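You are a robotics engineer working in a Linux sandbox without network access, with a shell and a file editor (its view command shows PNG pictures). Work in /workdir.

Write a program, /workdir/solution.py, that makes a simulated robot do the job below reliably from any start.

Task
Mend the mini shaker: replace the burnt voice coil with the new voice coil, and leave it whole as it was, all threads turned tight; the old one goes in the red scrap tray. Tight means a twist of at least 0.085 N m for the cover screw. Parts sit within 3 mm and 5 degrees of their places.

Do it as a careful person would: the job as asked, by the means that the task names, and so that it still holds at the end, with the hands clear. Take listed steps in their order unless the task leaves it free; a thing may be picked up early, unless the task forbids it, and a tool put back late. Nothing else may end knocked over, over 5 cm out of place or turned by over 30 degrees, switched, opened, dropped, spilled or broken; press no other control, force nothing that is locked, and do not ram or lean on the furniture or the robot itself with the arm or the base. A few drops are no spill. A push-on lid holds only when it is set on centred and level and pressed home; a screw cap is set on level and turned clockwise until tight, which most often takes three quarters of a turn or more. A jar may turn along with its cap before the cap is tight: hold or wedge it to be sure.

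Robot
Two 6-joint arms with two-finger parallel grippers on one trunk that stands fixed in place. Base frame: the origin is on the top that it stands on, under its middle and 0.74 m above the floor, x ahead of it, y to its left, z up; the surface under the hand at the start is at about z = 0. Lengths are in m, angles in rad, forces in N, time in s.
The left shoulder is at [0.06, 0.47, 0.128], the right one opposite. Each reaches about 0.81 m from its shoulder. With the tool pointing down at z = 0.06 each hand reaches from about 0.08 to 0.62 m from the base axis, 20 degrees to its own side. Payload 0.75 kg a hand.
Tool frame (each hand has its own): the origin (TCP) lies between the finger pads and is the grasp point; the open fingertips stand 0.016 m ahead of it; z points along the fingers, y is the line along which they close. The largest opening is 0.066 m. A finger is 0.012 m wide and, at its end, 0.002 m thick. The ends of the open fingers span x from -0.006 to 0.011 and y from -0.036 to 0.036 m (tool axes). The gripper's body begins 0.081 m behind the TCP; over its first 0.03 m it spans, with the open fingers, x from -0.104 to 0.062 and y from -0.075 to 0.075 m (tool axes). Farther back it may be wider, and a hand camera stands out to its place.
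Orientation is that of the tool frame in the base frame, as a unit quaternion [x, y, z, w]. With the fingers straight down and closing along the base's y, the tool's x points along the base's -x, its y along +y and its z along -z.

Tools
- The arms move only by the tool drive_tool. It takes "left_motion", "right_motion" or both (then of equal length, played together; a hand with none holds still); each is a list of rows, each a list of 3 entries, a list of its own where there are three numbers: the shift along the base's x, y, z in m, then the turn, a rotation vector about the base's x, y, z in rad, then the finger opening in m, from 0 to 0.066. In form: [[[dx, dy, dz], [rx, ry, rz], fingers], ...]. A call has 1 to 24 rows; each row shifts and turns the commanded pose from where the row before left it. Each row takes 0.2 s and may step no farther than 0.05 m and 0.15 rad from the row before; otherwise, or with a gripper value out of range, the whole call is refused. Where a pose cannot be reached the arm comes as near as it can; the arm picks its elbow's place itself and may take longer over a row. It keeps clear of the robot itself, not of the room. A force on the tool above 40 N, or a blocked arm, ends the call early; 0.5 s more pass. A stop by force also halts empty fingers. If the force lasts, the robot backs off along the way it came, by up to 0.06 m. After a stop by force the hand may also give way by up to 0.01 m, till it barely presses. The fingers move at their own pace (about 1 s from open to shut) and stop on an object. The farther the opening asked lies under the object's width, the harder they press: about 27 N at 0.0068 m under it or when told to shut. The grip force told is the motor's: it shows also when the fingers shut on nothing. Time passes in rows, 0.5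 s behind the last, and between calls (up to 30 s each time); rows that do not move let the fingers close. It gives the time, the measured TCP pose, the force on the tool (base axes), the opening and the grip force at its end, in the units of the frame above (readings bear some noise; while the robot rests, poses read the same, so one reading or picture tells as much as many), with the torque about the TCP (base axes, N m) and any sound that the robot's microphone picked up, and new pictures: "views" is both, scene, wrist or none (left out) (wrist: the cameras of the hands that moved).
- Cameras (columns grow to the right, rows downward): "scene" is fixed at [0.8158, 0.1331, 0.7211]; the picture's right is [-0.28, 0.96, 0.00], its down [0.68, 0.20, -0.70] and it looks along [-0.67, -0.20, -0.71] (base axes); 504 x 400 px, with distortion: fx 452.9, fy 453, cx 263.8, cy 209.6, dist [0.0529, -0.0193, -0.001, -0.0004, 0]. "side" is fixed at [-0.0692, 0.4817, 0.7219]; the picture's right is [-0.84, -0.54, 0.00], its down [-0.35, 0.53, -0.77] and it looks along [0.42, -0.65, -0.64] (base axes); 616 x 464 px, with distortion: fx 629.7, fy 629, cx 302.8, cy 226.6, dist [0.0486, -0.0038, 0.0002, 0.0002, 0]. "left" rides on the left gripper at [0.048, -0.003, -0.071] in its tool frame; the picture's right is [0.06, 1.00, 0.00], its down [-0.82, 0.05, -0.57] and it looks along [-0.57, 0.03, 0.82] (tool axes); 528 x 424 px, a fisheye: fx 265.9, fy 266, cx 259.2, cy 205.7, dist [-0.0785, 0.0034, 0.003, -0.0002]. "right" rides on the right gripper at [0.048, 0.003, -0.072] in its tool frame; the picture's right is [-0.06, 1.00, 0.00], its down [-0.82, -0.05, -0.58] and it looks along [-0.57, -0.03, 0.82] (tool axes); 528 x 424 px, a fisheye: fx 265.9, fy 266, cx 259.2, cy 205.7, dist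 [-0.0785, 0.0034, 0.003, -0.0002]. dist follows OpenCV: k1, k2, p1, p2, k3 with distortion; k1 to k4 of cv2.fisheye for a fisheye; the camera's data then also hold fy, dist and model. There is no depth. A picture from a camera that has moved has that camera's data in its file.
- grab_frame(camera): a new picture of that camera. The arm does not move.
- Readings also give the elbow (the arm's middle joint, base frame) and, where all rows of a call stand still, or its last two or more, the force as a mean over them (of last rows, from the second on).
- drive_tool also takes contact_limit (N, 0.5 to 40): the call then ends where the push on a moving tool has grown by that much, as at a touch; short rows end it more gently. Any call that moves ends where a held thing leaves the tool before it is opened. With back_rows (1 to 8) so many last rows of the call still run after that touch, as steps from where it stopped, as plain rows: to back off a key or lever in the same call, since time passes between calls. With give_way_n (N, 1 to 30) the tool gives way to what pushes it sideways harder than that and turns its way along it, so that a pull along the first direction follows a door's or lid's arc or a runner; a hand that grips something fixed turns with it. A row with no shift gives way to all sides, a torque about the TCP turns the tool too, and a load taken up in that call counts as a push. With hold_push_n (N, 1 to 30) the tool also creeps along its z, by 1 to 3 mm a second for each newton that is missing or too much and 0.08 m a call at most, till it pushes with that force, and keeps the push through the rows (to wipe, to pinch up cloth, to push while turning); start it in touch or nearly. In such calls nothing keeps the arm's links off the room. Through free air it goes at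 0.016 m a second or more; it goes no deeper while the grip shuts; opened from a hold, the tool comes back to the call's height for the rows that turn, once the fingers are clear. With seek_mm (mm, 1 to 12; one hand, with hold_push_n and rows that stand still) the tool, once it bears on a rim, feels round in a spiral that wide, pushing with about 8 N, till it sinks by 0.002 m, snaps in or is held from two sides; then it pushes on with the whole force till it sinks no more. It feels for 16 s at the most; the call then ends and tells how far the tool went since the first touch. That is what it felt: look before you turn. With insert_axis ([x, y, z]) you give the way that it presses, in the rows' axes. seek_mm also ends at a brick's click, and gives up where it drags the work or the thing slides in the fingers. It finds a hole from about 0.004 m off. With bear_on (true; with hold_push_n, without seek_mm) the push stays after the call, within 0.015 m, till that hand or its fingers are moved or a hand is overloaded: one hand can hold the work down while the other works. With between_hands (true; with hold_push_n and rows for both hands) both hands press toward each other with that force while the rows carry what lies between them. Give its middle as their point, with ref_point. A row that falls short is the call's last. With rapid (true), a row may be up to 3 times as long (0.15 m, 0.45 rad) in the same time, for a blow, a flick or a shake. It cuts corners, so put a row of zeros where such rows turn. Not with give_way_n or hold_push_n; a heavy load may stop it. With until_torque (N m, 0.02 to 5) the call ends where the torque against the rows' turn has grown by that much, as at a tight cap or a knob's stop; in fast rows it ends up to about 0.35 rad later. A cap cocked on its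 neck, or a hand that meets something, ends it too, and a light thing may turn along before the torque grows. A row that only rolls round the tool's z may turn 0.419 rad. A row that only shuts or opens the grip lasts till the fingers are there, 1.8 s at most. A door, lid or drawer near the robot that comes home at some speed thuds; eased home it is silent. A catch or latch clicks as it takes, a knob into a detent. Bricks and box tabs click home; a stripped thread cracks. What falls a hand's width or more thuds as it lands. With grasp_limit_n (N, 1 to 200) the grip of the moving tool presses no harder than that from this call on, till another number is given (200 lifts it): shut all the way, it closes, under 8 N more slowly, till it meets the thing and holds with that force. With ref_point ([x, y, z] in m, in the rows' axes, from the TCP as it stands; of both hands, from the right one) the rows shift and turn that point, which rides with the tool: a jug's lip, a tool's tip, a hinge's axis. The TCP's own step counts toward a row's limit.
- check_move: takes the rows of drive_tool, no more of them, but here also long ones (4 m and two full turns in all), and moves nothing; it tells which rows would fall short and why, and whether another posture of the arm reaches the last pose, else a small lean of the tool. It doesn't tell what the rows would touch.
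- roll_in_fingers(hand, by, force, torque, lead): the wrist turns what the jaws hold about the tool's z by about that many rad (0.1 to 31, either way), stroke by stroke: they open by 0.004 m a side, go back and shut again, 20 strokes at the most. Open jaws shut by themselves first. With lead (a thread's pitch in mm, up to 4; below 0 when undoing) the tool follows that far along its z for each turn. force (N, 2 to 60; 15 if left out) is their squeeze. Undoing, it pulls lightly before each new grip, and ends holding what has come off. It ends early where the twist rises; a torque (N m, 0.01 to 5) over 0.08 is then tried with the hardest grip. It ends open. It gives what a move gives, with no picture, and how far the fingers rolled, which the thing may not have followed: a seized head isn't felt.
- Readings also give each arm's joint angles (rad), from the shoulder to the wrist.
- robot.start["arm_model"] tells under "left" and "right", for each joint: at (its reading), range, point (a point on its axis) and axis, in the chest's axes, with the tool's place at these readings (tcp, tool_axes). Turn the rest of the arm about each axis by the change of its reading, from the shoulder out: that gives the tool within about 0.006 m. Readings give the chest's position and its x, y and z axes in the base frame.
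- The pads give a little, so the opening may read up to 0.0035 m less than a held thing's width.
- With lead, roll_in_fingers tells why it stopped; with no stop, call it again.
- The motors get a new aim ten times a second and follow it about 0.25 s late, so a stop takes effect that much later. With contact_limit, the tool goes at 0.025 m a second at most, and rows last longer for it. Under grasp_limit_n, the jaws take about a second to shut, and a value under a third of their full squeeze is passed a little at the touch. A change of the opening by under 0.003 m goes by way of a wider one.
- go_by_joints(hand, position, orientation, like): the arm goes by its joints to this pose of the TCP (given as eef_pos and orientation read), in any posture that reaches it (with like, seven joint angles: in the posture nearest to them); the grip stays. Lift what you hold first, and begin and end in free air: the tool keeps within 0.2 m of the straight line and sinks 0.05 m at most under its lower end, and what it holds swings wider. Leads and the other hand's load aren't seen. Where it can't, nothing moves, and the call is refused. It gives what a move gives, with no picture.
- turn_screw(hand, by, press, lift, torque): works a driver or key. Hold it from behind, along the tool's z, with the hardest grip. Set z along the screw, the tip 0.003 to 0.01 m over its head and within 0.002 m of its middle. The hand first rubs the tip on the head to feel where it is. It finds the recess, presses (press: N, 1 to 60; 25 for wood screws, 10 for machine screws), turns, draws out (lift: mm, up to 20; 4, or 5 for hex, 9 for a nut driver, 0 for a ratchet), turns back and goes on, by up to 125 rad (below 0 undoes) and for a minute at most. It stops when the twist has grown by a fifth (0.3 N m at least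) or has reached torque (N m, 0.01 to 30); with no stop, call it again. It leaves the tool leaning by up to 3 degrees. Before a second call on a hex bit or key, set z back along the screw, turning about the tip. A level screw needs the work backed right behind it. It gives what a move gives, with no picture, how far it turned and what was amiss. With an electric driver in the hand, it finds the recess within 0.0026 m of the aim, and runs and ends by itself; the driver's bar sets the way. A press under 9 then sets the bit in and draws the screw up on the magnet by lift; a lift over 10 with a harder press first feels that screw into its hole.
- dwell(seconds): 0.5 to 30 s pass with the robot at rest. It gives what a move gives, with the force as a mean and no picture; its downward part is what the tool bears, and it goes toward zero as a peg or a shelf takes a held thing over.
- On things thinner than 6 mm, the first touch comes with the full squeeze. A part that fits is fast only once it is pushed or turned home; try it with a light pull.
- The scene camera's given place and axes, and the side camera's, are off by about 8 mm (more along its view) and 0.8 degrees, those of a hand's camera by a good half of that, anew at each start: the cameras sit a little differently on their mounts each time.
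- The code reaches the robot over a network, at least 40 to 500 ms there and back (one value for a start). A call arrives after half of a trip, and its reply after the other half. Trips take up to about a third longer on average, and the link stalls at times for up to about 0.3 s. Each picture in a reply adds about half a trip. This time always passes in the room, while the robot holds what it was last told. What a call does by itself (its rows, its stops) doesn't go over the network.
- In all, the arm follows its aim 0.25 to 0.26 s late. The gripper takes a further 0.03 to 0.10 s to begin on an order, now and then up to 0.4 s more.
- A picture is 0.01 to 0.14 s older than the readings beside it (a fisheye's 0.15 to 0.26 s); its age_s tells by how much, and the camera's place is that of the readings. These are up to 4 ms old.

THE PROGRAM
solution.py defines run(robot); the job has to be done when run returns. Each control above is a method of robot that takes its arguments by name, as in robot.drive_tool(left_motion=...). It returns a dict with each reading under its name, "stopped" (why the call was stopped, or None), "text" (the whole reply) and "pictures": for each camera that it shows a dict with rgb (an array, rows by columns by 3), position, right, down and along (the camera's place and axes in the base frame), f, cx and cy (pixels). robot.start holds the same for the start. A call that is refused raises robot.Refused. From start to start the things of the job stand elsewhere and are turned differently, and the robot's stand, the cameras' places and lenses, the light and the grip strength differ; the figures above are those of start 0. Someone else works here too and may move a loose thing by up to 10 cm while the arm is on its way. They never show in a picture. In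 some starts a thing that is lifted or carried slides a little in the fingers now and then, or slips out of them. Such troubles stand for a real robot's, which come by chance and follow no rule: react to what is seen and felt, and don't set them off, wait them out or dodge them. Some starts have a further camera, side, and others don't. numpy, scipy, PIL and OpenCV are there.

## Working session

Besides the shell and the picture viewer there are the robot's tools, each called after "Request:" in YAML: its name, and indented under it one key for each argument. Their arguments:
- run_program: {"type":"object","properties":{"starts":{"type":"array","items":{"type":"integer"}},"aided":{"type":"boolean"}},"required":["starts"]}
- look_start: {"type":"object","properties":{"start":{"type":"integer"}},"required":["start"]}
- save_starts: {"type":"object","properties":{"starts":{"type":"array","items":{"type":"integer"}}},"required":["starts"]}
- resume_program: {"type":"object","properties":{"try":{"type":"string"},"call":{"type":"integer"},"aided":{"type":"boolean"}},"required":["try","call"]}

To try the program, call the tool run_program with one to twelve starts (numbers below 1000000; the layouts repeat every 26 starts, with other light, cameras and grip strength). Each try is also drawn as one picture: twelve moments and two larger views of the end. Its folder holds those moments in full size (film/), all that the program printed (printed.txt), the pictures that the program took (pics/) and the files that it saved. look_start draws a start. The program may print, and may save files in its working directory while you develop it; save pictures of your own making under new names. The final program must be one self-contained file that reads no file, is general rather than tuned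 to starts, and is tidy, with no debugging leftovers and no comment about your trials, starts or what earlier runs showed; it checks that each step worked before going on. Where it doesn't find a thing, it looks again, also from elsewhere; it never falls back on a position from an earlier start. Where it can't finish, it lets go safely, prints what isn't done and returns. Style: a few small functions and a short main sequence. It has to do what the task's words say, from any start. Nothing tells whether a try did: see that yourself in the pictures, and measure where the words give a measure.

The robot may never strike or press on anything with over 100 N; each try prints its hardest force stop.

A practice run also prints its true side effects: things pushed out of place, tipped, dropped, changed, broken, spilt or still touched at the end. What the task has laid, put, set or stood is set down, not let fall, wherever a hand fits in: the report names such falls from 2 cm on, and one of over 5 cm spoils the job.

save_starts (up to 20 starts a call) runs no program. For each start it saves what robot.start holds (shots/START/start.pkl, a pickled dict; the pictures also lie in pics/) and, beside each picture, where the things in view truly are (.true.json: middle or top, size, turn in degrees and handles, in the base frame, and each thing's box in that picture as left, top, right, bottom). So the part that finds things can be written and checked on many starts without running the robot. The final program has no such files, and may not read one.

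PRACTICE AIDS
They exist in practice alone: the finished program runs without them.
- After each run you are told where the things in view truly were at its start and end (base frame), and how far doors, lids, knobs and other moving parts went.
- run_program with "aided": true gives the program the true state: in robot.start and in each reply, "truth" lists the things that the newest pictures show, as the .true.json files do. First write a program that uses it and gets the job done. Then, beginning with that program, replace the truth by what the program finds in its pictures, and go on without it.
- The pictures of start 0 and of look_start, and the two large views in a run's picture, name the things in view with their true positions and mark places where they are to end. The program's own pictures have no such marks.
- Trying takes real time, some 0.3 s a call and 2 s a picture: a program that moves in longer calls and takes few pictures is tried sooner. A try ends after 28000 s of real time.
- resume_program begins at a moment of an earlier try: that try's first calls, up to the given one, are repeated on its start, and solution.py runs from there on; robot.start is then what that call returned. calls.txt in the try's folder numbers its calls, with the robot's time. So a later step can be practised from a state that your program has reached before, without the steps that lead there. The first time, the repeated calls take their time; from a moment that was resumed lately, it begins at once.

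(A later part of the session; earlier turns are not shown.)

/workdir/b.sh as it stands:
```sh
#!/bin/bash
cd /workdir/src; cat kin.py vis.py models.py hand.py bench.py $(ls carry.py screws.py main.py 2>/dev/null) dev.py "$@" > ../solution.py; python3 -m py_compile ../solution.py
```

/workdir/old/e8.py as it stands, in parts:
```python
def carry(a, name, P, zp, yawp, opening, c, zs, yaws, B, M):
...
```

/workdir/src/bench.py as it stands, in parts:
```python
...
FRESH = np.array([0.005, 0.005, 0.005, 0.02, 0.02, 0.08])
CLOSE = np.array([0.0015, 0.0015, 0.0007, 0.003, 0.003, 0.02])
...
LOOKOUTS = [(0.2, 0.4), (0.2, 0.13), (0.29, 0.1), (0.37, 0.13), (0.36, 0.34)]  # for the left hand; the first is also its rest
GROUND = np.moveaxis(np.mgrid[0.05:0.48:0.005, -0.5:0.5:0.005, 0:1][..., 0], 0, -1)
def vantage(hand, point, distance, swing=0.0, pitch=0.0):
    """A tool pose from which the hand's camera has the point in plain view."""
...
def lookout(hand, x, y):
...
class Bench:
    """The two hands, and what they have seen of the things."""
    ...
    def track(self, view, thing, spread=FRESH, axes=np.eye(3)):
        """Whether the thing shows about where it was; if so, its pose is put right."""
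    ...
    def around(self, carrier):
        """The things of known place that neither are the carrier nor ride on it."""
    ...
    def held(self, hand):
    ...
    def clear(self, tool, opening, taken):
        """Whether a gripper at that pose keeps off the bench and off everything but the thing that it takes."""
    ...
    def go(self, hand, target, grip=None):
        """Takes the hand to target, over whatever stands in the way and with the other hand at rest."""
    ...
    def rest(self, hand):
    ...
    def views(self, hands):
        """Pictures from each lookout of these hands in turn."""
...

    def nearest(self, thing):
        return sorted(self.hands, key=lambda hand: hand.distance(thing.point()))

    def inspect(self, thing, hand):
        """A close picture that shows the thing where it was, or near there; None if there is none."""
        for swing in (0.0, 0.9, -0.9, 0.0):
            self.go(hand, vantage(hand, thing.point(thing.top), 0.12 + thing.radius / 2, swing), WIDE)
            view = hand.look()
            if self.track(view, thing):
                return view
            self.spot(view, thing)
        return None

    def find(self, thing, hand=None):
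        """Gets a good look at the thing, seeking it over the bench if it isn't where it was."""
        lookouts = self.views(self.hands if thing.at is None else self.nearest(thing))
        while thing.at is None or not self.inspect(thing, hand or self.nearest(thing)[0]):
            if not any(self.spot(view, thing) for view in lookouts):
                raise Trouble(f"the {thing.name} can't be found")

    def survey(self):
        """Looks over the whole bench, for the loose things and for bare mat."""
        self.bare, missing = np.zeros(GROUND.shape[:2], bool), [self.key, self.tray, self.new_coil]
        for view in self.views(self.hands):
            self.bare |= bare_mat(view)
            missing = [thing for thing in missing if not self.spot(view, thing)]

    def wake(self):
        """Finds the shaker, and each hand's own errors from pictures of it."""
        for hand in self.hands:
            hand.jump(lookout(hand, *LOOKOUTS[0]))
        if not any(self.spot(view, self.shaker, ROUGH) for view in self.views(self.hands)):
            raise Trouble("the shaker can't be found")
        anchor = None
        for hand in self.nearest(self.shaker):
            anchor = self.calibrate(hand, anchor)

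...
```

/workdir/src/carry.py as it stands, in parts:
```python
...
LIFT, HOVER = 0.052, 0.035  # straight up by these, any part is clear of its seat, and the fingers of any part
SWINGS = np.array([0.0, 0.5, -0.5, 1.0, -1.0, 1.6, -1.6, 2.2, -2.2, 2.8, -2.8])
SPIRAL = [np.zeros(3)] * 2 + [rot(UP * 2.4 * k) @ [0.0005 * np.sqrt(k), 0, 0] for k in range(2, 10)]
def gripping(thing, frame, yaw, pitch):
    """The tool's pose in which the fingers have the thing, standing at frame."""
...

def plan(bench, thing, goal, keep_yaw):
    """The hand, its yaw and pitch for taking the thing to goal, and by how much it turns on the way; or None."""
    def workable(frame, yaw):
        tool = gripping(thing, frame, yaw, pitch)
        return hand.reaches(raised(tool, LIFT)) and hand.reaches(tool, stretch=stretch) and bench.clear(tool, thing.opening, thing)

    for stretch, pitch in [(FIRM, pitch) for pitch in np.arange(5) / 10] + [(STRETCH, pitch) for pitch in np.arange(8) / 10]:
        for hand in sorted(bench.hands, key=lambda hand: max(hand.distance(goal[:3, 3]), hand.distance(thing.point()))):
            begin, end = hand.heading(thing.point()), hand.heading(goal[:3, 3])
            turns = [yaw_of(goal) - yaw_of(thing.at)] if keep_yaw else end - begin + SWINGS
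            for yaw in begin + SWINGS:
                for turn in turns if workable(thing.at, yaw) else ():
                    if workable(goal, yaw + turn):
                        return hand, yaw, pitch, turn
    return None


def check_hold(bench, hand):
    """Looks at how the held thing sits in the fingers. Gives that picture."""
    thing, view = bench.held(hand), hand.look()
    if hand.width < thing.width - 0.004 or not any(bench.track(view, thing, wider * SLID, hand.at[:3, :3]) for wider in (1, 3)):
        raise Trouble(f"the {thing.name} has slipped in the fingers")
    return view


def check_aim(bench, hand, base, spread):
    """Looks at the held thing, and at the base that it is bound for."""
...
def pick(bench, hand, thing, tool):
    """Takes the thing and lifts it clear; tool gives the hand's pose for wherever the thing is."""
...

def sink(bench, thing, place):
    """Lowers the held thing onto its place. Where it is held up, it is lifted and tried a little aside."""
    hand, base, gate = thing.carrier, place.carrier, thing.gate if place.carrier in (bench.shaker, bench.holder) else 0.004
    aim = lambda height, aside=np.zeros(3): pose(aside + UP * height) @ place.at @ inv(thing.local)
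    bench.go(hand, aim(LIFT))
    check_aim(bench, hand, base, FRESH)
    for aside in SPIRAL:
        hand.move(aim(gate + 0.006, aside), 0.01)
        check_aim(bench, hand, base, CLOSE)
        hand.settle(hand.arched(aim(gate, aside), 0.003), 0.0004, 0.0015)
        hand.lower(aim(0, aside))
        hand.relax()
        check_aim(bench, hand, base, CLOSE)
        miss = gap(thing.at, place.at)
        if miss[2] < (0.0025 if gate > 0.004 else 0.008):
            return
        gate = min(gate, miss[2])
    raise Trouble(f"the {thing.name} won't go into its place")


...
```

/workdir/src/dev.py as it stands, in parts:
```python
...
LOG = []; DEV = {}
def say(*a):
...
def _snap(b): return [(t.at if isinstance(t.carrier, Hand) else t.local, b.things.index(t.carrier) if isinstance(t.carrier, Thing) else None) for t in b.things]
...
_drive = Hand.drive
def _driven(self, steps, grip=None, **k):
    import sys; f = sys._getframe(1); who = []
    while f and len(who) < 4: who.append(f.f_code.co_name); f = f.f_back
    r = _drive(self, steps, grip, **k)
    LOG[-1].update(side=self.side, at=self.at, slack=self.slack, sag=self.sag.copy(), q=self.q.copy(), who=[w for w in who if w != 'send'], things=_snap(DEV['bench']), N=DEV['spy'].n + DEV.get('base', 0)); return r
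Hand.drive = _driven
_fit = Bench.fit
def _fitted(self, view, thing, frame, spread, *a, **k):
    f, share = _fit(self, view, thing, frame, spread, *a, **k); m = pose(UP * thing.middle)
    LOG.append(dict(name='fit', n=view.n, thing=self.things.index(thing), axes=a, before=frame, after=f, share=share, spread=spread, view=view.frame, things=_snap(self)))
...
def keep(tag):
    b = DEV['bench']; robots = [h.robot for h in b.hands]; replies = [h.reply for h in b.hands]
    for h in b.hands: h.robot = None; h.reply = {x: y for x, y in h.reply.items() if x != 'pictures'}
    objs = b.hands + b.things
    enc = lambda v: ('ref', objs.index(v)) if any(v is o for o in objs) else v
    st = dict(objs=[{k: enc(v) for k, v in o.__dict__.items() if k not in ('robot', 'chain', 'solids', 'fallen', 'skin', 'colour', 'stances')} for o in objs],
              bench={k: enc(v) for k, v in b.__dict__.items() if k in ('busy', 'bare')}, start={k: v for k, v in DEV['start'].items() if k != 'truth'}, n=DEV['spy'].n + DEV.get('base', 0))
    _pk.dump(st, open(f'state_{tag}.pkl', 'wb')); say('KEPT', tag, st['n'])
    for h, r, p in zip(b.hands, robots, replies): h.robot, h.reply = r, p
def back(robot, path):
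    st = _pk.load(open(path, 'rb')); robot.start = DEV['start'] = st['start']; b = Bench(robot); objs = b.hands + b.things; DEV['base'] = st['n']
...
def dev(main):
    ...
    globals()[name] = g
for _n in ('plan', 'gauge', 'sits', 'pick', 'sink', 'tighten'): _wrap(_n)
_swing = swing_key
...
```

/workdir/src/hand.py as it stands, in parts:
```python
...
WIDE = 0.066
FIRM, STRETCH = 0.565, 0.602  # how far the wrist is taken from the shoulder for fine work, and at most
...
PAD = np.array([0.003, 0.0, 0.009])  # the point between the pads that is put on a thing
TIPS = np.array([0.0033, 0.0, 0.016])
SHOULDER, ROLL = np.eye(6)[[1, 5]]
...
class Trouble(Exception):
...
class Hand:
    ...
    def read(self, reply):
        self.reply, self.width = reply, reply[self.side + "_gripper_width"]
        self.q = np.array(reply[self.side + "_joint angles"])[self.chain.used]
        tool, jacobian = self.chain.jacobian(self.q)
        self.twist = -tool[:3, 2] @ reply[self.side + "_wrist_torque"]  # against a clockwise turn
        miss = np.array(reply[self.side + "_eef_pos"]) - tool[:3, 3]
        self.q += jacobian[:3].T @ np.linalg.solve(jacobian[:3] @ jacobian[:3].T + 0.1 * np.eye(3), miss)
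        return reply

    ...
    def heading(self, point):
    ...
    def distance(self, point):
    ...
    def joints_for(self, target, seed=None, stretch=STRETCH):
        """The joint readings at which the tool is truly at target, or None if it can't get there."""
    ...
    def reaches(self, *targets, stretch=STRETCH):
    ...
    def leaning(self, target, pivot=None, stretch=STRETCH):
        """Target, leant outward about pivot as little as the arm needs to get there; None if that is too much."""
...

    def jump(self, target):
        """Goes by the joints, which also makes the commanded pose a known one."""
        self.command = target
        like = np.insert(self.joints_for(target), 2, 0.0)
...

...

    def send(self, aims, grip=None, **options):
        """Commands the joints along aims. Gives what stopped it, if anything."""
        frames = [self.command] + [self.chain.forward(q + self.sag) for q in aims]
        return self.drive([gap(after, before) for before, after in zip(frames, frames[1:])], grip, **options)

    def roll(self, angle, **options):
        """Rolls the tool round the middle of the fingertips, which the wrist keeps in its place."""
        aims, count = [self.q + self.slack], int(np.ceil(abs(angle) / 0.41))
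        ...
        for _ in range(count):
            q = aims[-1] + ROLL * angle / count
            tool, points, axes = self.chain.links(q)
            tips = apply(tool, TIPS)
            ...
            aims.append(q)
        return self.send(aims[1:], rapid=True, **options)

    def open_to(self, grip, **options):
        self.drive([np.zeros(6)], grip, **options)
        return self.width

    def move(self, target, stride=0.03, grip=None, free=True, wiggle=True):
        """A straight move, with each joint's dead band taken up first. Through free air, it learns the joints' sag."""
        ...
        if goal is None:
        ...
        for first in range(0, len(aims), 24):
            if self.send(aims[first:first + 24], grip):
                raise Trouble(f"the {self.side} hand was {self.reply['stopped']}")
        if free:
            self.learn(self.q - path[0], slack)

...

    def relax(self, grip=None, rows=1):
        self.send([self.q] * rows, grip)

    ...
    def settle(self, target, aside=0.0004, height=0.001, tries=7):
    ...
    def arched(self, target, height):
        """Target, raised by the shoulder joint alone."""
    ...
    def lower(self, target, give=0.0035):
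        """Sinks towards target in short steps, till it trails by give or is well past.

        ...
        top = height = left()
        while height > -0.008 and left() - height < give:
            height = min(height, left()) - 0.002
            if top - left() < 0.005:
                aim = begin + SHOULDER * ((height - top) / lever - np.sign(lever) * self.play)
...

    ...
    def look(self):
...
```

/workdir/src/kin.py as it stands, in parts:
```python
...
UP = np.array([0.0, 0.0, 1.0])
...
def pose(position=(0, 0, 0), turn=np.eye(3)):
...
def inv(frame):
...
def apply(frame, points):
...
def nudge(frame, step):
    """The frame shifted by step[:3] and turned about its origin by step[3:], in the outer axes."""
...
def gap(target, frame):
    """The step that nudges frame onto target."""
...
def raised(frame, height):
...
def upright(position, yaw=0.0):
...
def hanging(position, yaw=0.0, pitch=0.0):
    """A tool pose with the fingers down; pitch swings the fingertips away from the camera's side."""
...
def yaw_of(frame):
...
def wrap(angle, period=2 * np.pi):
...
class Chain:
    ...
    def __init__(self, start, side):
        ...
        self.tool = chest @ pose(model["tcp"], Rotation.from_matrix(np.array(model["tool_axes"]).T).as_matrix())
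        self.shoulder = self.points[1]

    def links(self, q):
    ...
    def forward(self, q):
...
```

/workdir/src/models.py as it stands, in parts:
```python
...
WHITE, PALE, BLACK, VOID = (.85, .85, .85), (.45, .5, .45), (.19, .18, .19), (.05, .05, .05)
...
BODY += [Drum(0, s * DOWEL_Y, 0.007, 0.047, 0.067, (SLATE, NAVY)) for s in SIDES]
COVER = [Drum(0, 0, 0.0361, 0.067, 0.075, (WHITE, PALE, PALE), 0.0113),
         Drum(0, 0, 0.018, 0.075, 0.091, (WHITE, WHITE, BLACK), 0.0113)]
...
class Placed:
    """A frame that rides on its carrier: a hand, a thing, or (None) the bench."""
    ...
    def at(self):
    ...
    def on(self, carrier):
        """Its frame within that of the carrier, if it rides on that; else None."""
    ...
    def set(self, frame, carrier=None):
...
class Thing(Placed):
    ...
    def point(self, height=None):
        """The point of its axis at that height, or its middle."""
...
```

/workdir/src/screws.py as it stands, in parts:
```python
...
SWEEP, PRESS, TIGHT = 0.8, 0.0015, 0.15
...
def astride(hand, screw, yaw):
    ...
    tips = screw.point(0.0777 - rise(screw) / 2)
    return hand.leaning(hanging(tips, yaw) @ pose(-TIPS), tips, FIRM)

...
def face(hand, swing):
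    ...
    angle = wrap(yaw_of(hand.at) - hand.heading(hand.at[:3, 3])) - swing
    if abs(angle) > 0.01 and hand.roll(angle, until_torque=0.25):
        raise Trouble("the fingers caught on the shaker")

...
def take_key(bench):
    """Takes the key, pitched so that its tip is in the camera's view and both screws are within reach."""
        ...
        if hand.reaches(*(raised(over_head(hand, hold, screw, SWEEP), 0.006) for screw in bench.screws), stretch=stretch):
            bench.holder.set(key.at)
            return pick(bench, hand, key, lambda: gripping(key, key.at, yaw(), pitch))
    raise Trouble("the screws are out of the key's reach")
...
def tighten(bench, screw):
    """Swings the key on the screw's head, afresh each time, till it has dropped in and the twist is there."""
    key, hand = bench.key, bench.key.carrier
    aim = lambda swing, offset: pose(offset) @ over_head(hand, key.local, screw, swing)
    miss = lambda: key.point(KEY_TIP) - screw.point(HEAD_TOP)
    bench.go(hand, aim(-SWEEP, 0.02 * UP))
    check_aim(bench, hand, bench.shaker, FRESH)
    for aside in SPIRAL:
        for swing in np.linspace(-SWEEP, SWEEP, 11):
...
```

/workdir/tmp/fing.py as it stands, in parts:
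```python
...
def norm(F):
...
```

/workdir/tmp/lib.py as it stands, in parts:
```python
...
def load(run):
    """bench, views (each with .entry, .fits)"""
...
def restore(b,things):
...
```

```bash
cd /workdir; cat > tmp/a.py <<'E'
exec(open('/workdir/tmp/lib.py').read())
b=Bench(_R); R={}
for f in sorted(glob.glob('/workdir/runs/0[23]*/log.pkl')):
    try: L=pickle.load(open(f,'rb'))
    except Exception: continue
    D=[e for e in L if 'who' in e and 'things' in e]
    for i,e in enumerate(D):
        if e['who'][:2]==['open_to','pick']:
            try: restore(b,e['things'])
            except Exception: continue
            t=min((t for t in b.things[1:7] if t.at is not None and t.pinch),key=lambda t:np.linalg.norm(t.point(t.pinch)-apply(e['at'],PAD))+ .002*abs(t.width-e['reply'][e['side']+'_gripper_width'])*1e3)
            ws=[round(x['reply'][e['side']+'_gripper_width']*1e3,1) for x in D[i:i+4]]
            R.setdefault(t.name,[]).append((round(np.degrees(yaw_of(e['at'])-yaw_of(t.at))%180,1),ws,f.split('/')[-2],(apply(inv(e['at']),t.point(t.pinch))*1e3).round(1)))
for k,v in R.items():
    print(k)
    if k in('cover','flexure ring'):
        for x in sorted(v,key=lambda x:x[0]%45): print('  ',round(x[0]%45,1),round(x[0]%30,1),*x)
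    else: print([x[1][0] for x in v])
E
python3 tmp/a.py
```

```text
cover
   2.0 2.0 2.0 [35.5, 35.5, 35.5, 35.5] 030_start4 [2.7 0.3 8.1]
   2.2 2.2 2.2 [35.5, 35.5, 35.5, 35.5] 030_start4 [ 1.8 -0.1  8.5]
   2.7 2.7 2.7 [35.5, 35.5, 35.5, 35.5] 037_start4 [3.1 0.2 8. ]
   11.7 26.7 146.7 [37.8, 37.8, 37.8, 37.8] 037_start0 [3.7 0.3 9.8]
   14.1 29.1 149.1 [38.0, 37.8, 37.8, 37.8] 029_start0 [3.3 0.6 9. ]
   21.9 21.9 111.9 [38.8] 030_start21 [ 2.9 -0.3 10. ]
   22.5 22.5 112.5 [38.8, 38.8, 38.8, 38.8] 037_start21 [ 3.4 -0.5 10.3]
   22.6 22.6 112.6 [38.8, 38.8, 38.8, 38.8] 037_start21 [3.4 0.3 8.8]
   31.6 1.6 31.6 [37.8, 37.8, 37.8, 37.8] 029_start11 [ 2.9 -0.6  8.1]
   36.0 6.0 36.0 [37.4, 37.1, 37.1, 37.1] 030_start11 [3.3 0.3 8.3]
   37.6 7.6 37.6 [36.7, 36.7, 36.7, 36.7] 030_start11 [ 2.6 -0.3  9.1]
flexure ring
   1.8 1.8 1.8 [18.1, 18.1, 18.1, 18.1] 030_start4 [3.3 0.1 9.3]
   2.1 2.1 92.1 [18.2, 18.2, 18.2, 18.2] 037_start21 [2.7 0.1 8.7]
   2.6 2.6 2.6 [18.1, 18.1, 18.1, 18.1] 030_start4 [2.8 0.2 9.3]
   2.8 2.8 2.8 [18.1, 18.1, 18.1, 18.1] 037_start4 [3.1 0.3 8.2]
   3.0 3.0 93.0 [18.2, 18.2, 18.2, 18.2] 037_start21 [ 2.6 -0.4  8.9]
   14.1 29.1 149.1 [19.3, 19.3, 19.3, 19.3] 029_start0 [2.5 0.5 8. ]
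   31.5 1.5 31.5 [19.1, 19.1, 19.1, 19.1] 029_start11 [2.4 0.3 8.1]
   36.3 6.3 36.3 [18.7, 18.7, 18.7, 18.7] 030_start11 [ 3.9  0.  10. ]
   37.8 7.8 37.8 [18.7, 18.7, 18.7, 18.4] 030_start11 [ 4.2 -0.4  8.1]
   38.2 8.2 38.2 [18.7, 18.7, 18.7, 18.4] 032_start11 [ 3.5 -0.6  9.2]
burnt coil
[10.4, 10.4, 10.4, 10.6, 10.4]
new coil
[10.4, 10.7, 10.4, 10.6, 10.7]
hex key
[14.8]
```

```bash
cd /workdir
cat > tmp/ed.py <<'E'
def sub(f,a,b):
    f='/workdir/src/'+f; s=open(f).read(); assert s.count(a)==1,(f,a,s.count(a)); open(f,'w').write(s.replace(a,b))
def cut(f,a,b,new):
    f='/workdir/src/'+f; s=open(f).read(); i=s.index(a); j=len(s) if b is None else s.index(b,i+1); open(f,'w').write(s[:i]+new+s[j:])
E
python3 - <<'E'
exec(open('/workdir/tmp/ed.py').read())
sub('hand.py','''            q = aims[-1] + ROLL * angle / count
''','''            q = aims[-1] + ROLL * self.chain.handed * angle / count
''')
sub('kin.py','''        self.shoulder = self.points[1]
''','''        self.shoulder, self.handed = self.points[1], np.sign(self.axes[5] @ self.tool[:3, 2])
''')
cut('hand.py','    def jump(','    def send(','''    def jump(self, q):
        """Goes by the joints, which also makes the commanded pose a known one."""
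        target = self.chain.forward(q)
        self.read(self.robot.go_by_joints(hand=self.side, position=target[:3, 3].tolist(), like=np.insert(q, 2, 0.0).tolist(),
                                          orientation=Rotation.from_matrix(target[:3, :3]).as_quat().tolist()))
        self.command = target

    def drive(self, steps, grip=None, **options):
        self.grip = self.grip if grip is None else grip
        rows = [[step[:3].tolist(), step[3:].tolist(), float(self.grip)] for step in steps]
        reply = self.read(self.robot.drive_tool(**{self.side + "_motion": rows}, **options))
        if reply["stopped"] or "out of reach" in reply["text"]:
            self.command = self.chain.forward(self.q + self.sag)
            raise Trouble(f"the {self.side} hand was {reply['stopped'] or 'at the end of its reach'}")
        for step in steps:
            self.command = nudge(self.command, step)

''')
sub('hand.py','''        """Commands the joints along aims. Gives what stopped it, if anything."""''','''        """Commands the joints along aims."""''')
sub('hand.py','''        return self.drive([gap(after''','''        self.drive([gap(after''')
sub('hand.py','''        return self.send(aims[1:], rapid=True''','''        self.send(aims[1:], rapid=True''')
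sub('hand.py','''            if self.send(aims[first:first + 24], grip):
                raise Trouble(f"the {self.side} hand was {self.reply['stopped']}")
''','''            self.send(aims[first:first + 24], grip)
''')
sub('hand.py','''        self.reply, self.width = reply, reply[self.side + "_gripper_width"]''','''        self.width = reply[self.side + "_gripper_width"]''')
sub('hand.py','''    def open_to(self, grip, **options):
        self.drive([np.zeros(6)], grip, **options)''','''    def open_to(self, grip):
        self.drive([np.zeros(6)], grip)''')
sub('hand.py','''    def relax(self, grip=None, rows=1):
        self.send([self.q] * rows, grip)''','''    def relax(self, grip=None):
        self.send([self.q], grip)''')
sub('hand.py','while height > -0.008 and','while height > -0.003 and')
sub('hand.py','if top - left() < 0.005:','if top - left() < 0.006:')
sub('bench.py','hand.jump(lookout(hand, *LOOKOUTS[0]))','hand.jump(hand.joints_for(lookout(hand, *LOOKOUTS[0])))')
sub('screws.py','''    if abs(angle) > 0.01 and hand.roll(angle, until_torque=0.25):
        raise Trouble("the fingers caught on the shaker")''','''    if abs(angle) > 0.01:
        hand.roll(angle, until_torque=0.25)''')
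sub('screws.py','pose(-TIPS), tips, FIRM)','pose(-TIPS), tips)')
sub('models.py','(WHITE, PALE, PALE), 0.0113)','(WHITE, PALE, BLACK), 0.0113)')
cut('bench.py','    def nearest(','    def survey(','''    def nearest(self, thing):
        """The empty hands, the one nearest to the thing first."""
        hands = [hand for hand in self.hands if not self.held(hand)]
        return hands if thing.at is None else sorted(hands, key=lambda hand: hand.distance(thing.point()))

    def inspect(self, thing, hand):
        """A close picture that shows the thing where it was, or near there; None if there is none."""
        for swing in (0.0, 0.9, -0.9, 0.0):
            self.go(hand, vantage(hand, thing.point(thing.top), 0.12 + thing.radius / 2, swing), WIDE)
            view = hand.look()
            if self.track(view, thing):
                return view
            self.spot(view, thing)
        return None

    def find(self, thing, hand=None):
        """Gives a good picture of the thing, seeking it over the bench if it isn't where it was."""
        lookouts = self.views(self.nearest(thing))
        while thing.at is None or not (close := self.inspect(thing, hand or self.nearest(thing)[0])):
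            if not any(self.spot(view, thing) for view in lookouts):
                raise Trouble(f"the {thing.name} can't be found")
        return close

''')
cut('carry.py','def plan(','def check_hold(','''def workable(bench, hand, thing, tool, stretch=STRETCH):
    """Whether the hand can come down to that pose, with its fingers open for the thing."""
    return hand.reaches(raised(tool, LIFT)) and hand.reaches(tool, stretch=stretch) and bench.clear(tool, thing.opening, thing)


def plan(bench, thing, goal, keep_yaw):
    """The hand, its yaw and pitch for taking the thing to goal, and by how much it turns on the way; or None."""
    fits = lambda frame, yaw: workable(bench, hand, thing, gripping(thing, frame, yaw, pitch), stretch)
    for stretch, pitch in [(FIRM, pitch) for pitch in np.arange(5) / 10] + [(STRETCH, pitch) for pitch in np.arange(8) / 10]:
        for hand in sorted(bench.hands, key=lambda hand: max(hand.distance(goal[:3, 3]), hand.distance(thing.point()))):
            begin, end = hand.heading(thing.point()), hand.heading(goal[:3, 3])
            turns = [yaw_of(goal) - yaw_of(thing.at)] if keep_yaw else end - begin + SWINGS
            square = wrap(yaw_of(thing.at) - begin, FACET) if thing.period else 0.0
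            for yaw in begin + square + SWINGS:
                for turn in turns if fits(thing.at, yaw) else ():
                    if fits(goal, yaw + turn):
                        return hand, yaw, pitch, turn
    return None


''')
sub('carry.py','''SWINGS = np.array([0.0, 0.5, -0.5, 1.0, -1.0, 1.6, -1.6, 2.2, -2.2, 2.8, -2.8])''','''FACET = np.pi / 4  # the fingers sit firmest on the cover's boss and the ring's hub at multiples of this from their axes
SWINGS = FACET * np.array([0, 1, -1, 2, -2, 3, -3, 4])''')
cut('carry.py','def sink(',None,'''def hover(bench, hand, base, aim):
    """Brings the held thing over the base, following that if it has been moved. aim gives the hand's pose."""
    for _ in range(3):
        bench.go(hand, aim())
        view = check_hold(bench, hand)
        if base is None or bench.track(view, base):
            return
        if not (base.colour and bench.spot(view, base)):
            bench.find(base)
    raise Trouble(f"the {base.name} doesn't show under the hand")


def sink(bench, thing, place):
    """Lowers the held thing onto its place. Where it is held up, it is lifted and tried a little aside."""
    hand, base, snug = thing.carrier, place.carrier, place.carrier in (bench.shaker, bench.holder)
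    aim = lambda height, aside=np.zeros(3): pose(aside + UP * height) @ place.at @ inv(thing.local)
    hover(bench, hand, base, lambda: aim(LIFT))
    gate = thing.gate if snug else 0.001
    for aside in SPIRAL:
        hand.move(aim(gate + 0.006, aside), 0.01)
        check_aim(bench, hand, base, CLOSE)
        hand.settle(hand.arched(aim(gate, aside), 0.003), 0.0004 if snug else 0.002, 0.0015)
        hand.lower(aim(0, aside))
        hand.relax()
        check_aim(bench, hand, base, CLOSE)
        gate = min(gate, left := gap(thing.at, place.at)[2])
        if left < (0.0025 if snug else 0.008):
            return
    raise Trouble(f"the {thing.name} won't go into its place")


def release(bench, hand):
    """Lets go of what is held and draws the hand back."""
    thing = bench.held(hand)
    thing.set(thing.at)
    hand.relax(thing.opening)
    hand.move(raised(hand.at, HOVER), 0.01)


def put(bench, thing, place):
    hand = thing.carrier
    sink(bench, thing, place)
    release(bench, hand)
    view = hand.look()
    if not (bench.track(view, thing) and sits(bench, view, thing, place)):
        raise Trouble(f"the {thing.name} doesn't sit right")


def sits(bench, view, thing, place):
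    """Whether the thing, just seen in that picture, is in its place; in the shaker it rides on that from now on."""
    base = place.carrier
    miss = lambda: apply(inv(place.at), thing.point()) - UP * thing.middle
    if np.linalg.norm(miss()) > 0.08 or (base and not bench.track(view, base)):
        return False
    if base is not bench.shaker:
        return bool(np.all(np.abs(miss()) < ([0.045, 0.04, 0.03] if base is bench.tray else 0.008)))
    if np.linalg.norm(miss()) > 0.0025 or thing.tilt > 0.06 or (thing.period and abs(gap(thing.at, place.at)[5]) > 0.06):
        return False
    thing.local, thing.carrier = place.local, base
    return True


def free_spots(bench, thing, radius, hands):
    """Points of bare mat, with that much room around them and within reach of all these hands; the nearest first."""
    away = lambda point: np.linalg.norm(GROUND[..., :2] - point[:2], axis=-1)
    room = ndimage.distance_transform_edt(bench.bare) * 0.005
    for other in bench.around(thing):
        room = np.minimum(room, away(other.point()) - other.radius - 0.02)
    cost = away(thing.point()) + 4 * np.maximum(radius + 0.035 - room, 0)
    for hand in hands:
        cost += 3 * np.maximum(np.abs(away(hand.chain.shoulder) - 0.39) - 0.13, 0)
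    cost[(room < radius + 0.005) | (np.abs(GROUND[..., 0] - 0.28) > 0.14)] = np.inf
    while np.isfinite(cost).any():
        point = GROUND.reshape(-1, 3)[cost.argmin()]
        cost[away(point) < 0.04] = np.inf
        yield point


def set_down(bench, hand, pitch, swings=SWINGS):
    """Sets what is held on bare mat by feel, with the tool at that pitch."""
    thing = bench.held(hand)
    for spot in free_spots(bench, thing, max(thing.radius, 0.045), [hand]):
        for swing in swings:
            tool = hanging(spot, hand.heading(spot) + swing, pitch)
            tool = pose(spot - apply(tool @ thing.local, UP * thing.middle)) @ tool
            tool = raised(tool, -apply(tool @ thing.local, thing.skin)[:, 2].min())
            if workable(bench, hand, thing, tool) and hand.reaches(raised(tool, 2 * LIFT)):
                bench.go(hand, raised(tool, 2 * LIFT))
                hand.move(raised(tool, 0.012), 0.015)
                hand.lower(tool)
                return release(bench, hand)
    raise Trouble(f"there is no room for the {thing.name}")


def stand_up(bench, coil):
    """Stands a lying coil on its foot, by a swing of the wrist; it is first laid a better way round if need be."""
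    hand = bench.nearest(coil)[0]
    tool = lambda: raised(gripping(coil, coil.at, np.arctan2(coil.at[1, 2], coil.at[0, 2]) + flip, pitch), 0.0015)
    for flip, pitch in [(0, -0.6)] + [(flip, pitch) for pitch in (0, 0.2, -0.2, 0.4, -0.4) for flip in (0, np.pi)]:
        if workable(bench, hand, coil, tool()):
            pick(bench, hand, coil, tool)
            if pitch > -0.6:
                return set_down(bench, hand, pitch, [np.pi / 2, -np.pi / 2])
            set_down(bench, hand, 1.02)
            return coil.set(upright(coil.point(coil.foot) * [1, 1, 0] - UP * coil.foot))
    raise Trouble(f"the {coil.name} lies out of the fingers' reach")


def transfer(bench, thing, place, keep_yaw=False):
    """Takes the thing to its place with one hand. Gives False if neither hand can."""
    way, planned = plan(bench, thing, place.at, keep_yaw), thing.at
    if way is None:
        return False
    hand, yaw, pitch, turn = way
    place = Placed(place.local @ upright((0, 0, 0), yaw_of(thing.at) + turn - yaw_of(place.at)), place.carrier)
    for wanted in filter(None, (place.carrier, thing.carrier or thing)):
        bench.find(wanted, hand)
    if np.linalg.norm(gap(thing.at, planned)[:3]) > 0.015:
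        raise Trouble(f"the {thing.name} has been moved")
    pick(bench, hand, thing, lambda: gripping(thing, thing.at, yaw, pitch))
    put(bench, thing, place)
    return True


def park(bench, thing, hands=None):
    """Sets the thing aside on the mat."""
    spots = free_spots(bench, thing, thing.radius, hands or bench.nearest(thing)[:1])
    if not any(transfer(bench, thing, Placed(pose(spot - UP * thing.foot))) for spot in spots):
        raise Trouble(f"there is no room for the {thing.name}")


def take_off(bench, thing):
    """Sees to it that the part is out of the shaker and on the mat."""
    if thing.carrier is None:
        bench.find(thing)
    if thing.point(thing.foot)[2] > 0.02:
        park(bench, thing)


def bring(bench, thing, base, height=0.0):
    """Puts the thing into its seat in the shaker, or into the tray; by way of the mat, if it has to change hands."""
    place = Placed(pose(UP * height), base)
    if base.at is None:
        bench.find(base)
    for _ in range(4):
        if thing.carrier is None and sits(bench, bench.find(thing), thing, place):
            return
        if thing.tilt > 1 and not thing.period:
            stand_up(bench, thing)
        elif transfer(bench, thing, place, bool(thing.period)):
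            return
        else:
            park(bench, thing, bench.hands)
    raise Trouble(f"the {thing.name} can't be brought to the {base.name}")
''')
sub('screws.py','''    key, hand = bench.key, bench.key.carrier
    aim = lambda swing''','''    if bench.key.carrier is None:
        take_key(bench)
    key, hand = bench.key, bench.key.carrier
    aim = lambda swing''')
sub('screws.py','''    bench.go(hand, aim(-SWEEP, 0.02 * UP))
    check_aim(bench, hand, bench.shaker, FRESH)
''','''    hover(bench, hand, bench.shaker, lambda: aim(-SWEEP, 0.02 * UP))
''')
open('/workdir/src/screws.py','a').write('''

def return_key(bench):
    key, place = bench.key, Placed(np.eye(4), bench.holder)
    if key.carrier is None and not sits(bench, bench.find(key), key, place):
        take_key(bench)
    if key.carrier:
        put(bench, key, place)
''')
sub('screws.py','''            bench.holder.set(key.at)
''','''            bench.holder.set(bench.holder.at)
''')
open('/workdir/src/main.py','w').write('''

# ---------------------------------------------------------------- the job

TRIES = 6


def recover(bench):
    """After a mishap, takes the busy hand up into free air, and has it set down any part that it still holds."""
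    hand = bench.busy
    thing = bench.held(hand)
    if thing and hand.width < thing.width - 0.004:
        thing.set(thing.at)
    if not bench.held(hand):
        hand.relax(min(hand.width + 0.01, WIDE) if hand.width > 0.003 else None)
    hand.move(hand.leaning(raised(hand.at, LIFT if hand.at[2, 3] < 0.18 else 0.0)), 0.01, free=False)
    hand.jump(hand.q + hand.sag)
    if bench.held(hand) not in (None, bench.key):
        set_down(bench, hand, np.arcsin(-hand.at[2, 0]))


def attempt(robot, bench, step, *things):
    """Tries a step till it has worked. Gives whether it has."""
    for tries in range(TRIES):
        try:
            if tries and bench.busy:
                recover(bench)
            step(bench, *things)
            return True
        except (Trouble, robot.Refused) as trouble:
            print(f"Trouble: {trouble}.")
    return False


def withdraw(bench):
    if bench.key.carrier:
        return_key(bench)
    if bench.busy:
        recover(bench)
        bench.rest(bench.busy)


def run(robot):
    bench = Bench(robot)
    first, second = bench.screws
    steps = [("finding the shaker", Bench.wake),
             ("looking over the bench", Bench.survey),
             ("undoing the first screw", undo, first),
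             ("undoing the second screw", undo, second),
             ("taking the cover off", take_off, bench.cover),
             ("taking the flexure ring out", take_off, bench.ring),
             ("scrapping the burnt coil", bring, bench.old_coil, bench.tray, 0.004 - bench.old_coil.foot),
             ("fitting the new coil", bring, bench.new_coil, bench.shaker),
             ("fitting the flexure ring", bring, bench.ring, bench.shaker),
             ("fitting the cover", bring, bench.cover, bench.shaker),
             ("running the first screw in", run_in, first),
             ("running the second screw in", run_in, second),
             ("tightening the first screw", tighten, first),
             ("tightening the second screw", tighten, second),
             ("putting the key back", return_key)]
    while steps and attempt(robot, bench, *steps[0][1:]):
        steps.pop(0)
    attempt(robot, bench, withdraw)
    print("Not done: " + ", ".join(step[0] for step in steps) + "." if steps else "The shaker is mended.")
''')
sub('dev.py',"    b = DEV['bench']; robots = [h.robot for h in b.hands]; replies = [h.reply for h in b.hands]\n    for h in b.hands: h.robot = None; h.reply = {x: y for x, y in h.reply.items() if x != 'pictures'}\n","    b = DEV['bench']\n")
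sub('dev.py',"    for h, r, p in zip(b.hands, robots, replies): h.robot, h.reply = r, p\n","")
cut('dev.py','def _driven(','Hand.drive = _driven','''def _driven(self, steps, grip=None, **k):
    import sys; f = sys._getframe(1); who = []
    while f and len(who) < 6: who.append(f.f_code.co_name); f = f.f_back
    try: return _drive(self, steps, grip, **k)
    finally:
        try: slack = self.slack
        except Exception: slack = np.zeros(6)
        LOG[-1].update(side=self.side, at=self.at, slack=slack, sag=self.sag.copy(), q=self.q.copy(), who=[w for w in who if w not in ('send', 'g', '_lowered')], things=_snap(DEV['bench']), N=DEV['spy'].n + DEV.get('base', 0))
''')
sub('dev.py',"('plan', 'gauge', 'sits', 'pick', 'sink', 'tighten')","('plan', 'gauge', 'sits', 'pick', 'sink', 'tighten', 'recover', 'stand_up', 'set_down')")
open('/workdir/src/dev.py','a').write('''_attempt = attempt; _print = print
def print(*a):
    say('PRINT', *a)
    if not str(a[0]).startswith('Trouble'): _print(*a)
    else: say('   in', ' > '.join(f.name for f in _tb.extract_tb(__import__('sys').exc_info()[2]) if f.name not in ('g', 'attempt', '_driven', '_lowered')))
def attempt(robot, bench, step, *things):
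    DEV['step'] = k = DEV.get('step', -1) + 1
    if k < DEV.get('skip', 0): return True
    say('STEP', k, step.__name__); r = _attempt(robot, bench, step, *things)
    if r and k < 15: keep(str(k + 1))
    return r
_run = run
def resume(run_dir, k):
    """goes on with step k from the state kept in that run"""
    def main(robot):
        b = back(robot, f'/workdir/runs/{run_dir}/state_{k}.pkl'); DEV['skip'] = k
        real = globals()['Bench']
        class Same:
            wake, survey = real.wake, real.survey
            def __new__(cls, robot): globals()['Bench'] = real; return b
        globals()['Bench'] = Same; _run(robot)
    return dev(main)
run = dev(_run)
''')
E
./b.sh; cat > tmp/sum.sh <<'E'
#!/bin/bash
# sum.sh run [starts]: digest of say.txt
cd /workdir/runs; r=$1; shift
for d in $(if [ $# = 0 ]; then ls -d ${r}_start*; else for s in "$@"; do echo ${r}_start$s; done; fi); do echo "== $d"
grep -E "${P:-lowered|gauge c|STEP|PRINT|^.*   in |SWING|SOUND|Error|END}" $d/say.txt | cut -c1-190 | awk '/gauge c/{printf "%.1f ", $NF*1000; next} /STEP/{printf "\n%s] %s %s: ", $1,$4,$5; next} /lowered/{sub(/.*miss \[ */,""); printf "(%s %s %s) ",$1,$2,$3; next}{printf "\n    %s ", $0}' | grep -vE "^\[[0-9]+\] (0 wake|1 survey): $"; done
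E
chmod +x tmp/sum.sh
cat > tmp/a.py <<'E'
exec(open('/workdir/tmp/lib.py').read())
exec(open('/workdir/src/carry.py').read())
b=Bench(_R); c=b.new_coil; h=b.right
lying=c.stances[1]
for p in ([.218,-.283],[.3,-.15],[.4,-.25],[.3,-.35]):
    out=''
    for d in np.arange(-180,180,15):
        c.set(upright(np.r_[p,0],h.heading(np.r_[p,0])+np.radians(d))@lying)
        t=raised(gripping(c,c.at,np.arctan2(c.at[1,2],c.at[0,2]),-.6),.0015)
        out+='%d%d '%(h.reaches(t,raised(t,LIFT)),b.clear(t,c.opening,c))
    print(p,out)
c.set(c.at,None); hold=inv(t)@c.at
tool=hanging([.3,-.25,0],.7,1.02); tool=raised(tool,-apply(tool@hold,c.skin)[:,2].min()); print(tool[:3,3],np.degrees(np.arccos((tool@hold)[2,2])),b.clear(tool,c.opening,c),[h.reaches(hanging([.3,-.25,.04],.74+s,1.02),hanging([.3,-.25,.144],.74+s,1.02)) for s in SWINGS])
E
python3 tmp/a.py
```

```text
[0.218, -0.283] 01 11 11 11 11 11 11 11 11 11 11 11 11 11 11 11 11 11 11 11 11 11 11 11 
[0.3, -0.15] 01 11 11 11 11 11 11 11 11 11 11 11 11 11 11 11 11 11 11 11 11 11 11 11 
[0.4, -0.25] 01 11 11 11 11 11 11 11 11 11 11 11 11 11 11 11 11 11 11 11 11 11 11 11 
[0.3, -0.35] 01 11 11 11 11 11 11 11 11 11 11 11 11 11 11 11 11 11 11 11 11 11 11 11 
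[ 0.3  -0.25  0.05] 10.026761414789526 True [True, True, True, True, True, True, True, False]
```

```bash
cd /workdir; sed -i 's/bench.holder.set(bench.holder.at)/bench.holder.set(key.at)/' src/screws.py; ./b.sh
```

```text
(no output)
```

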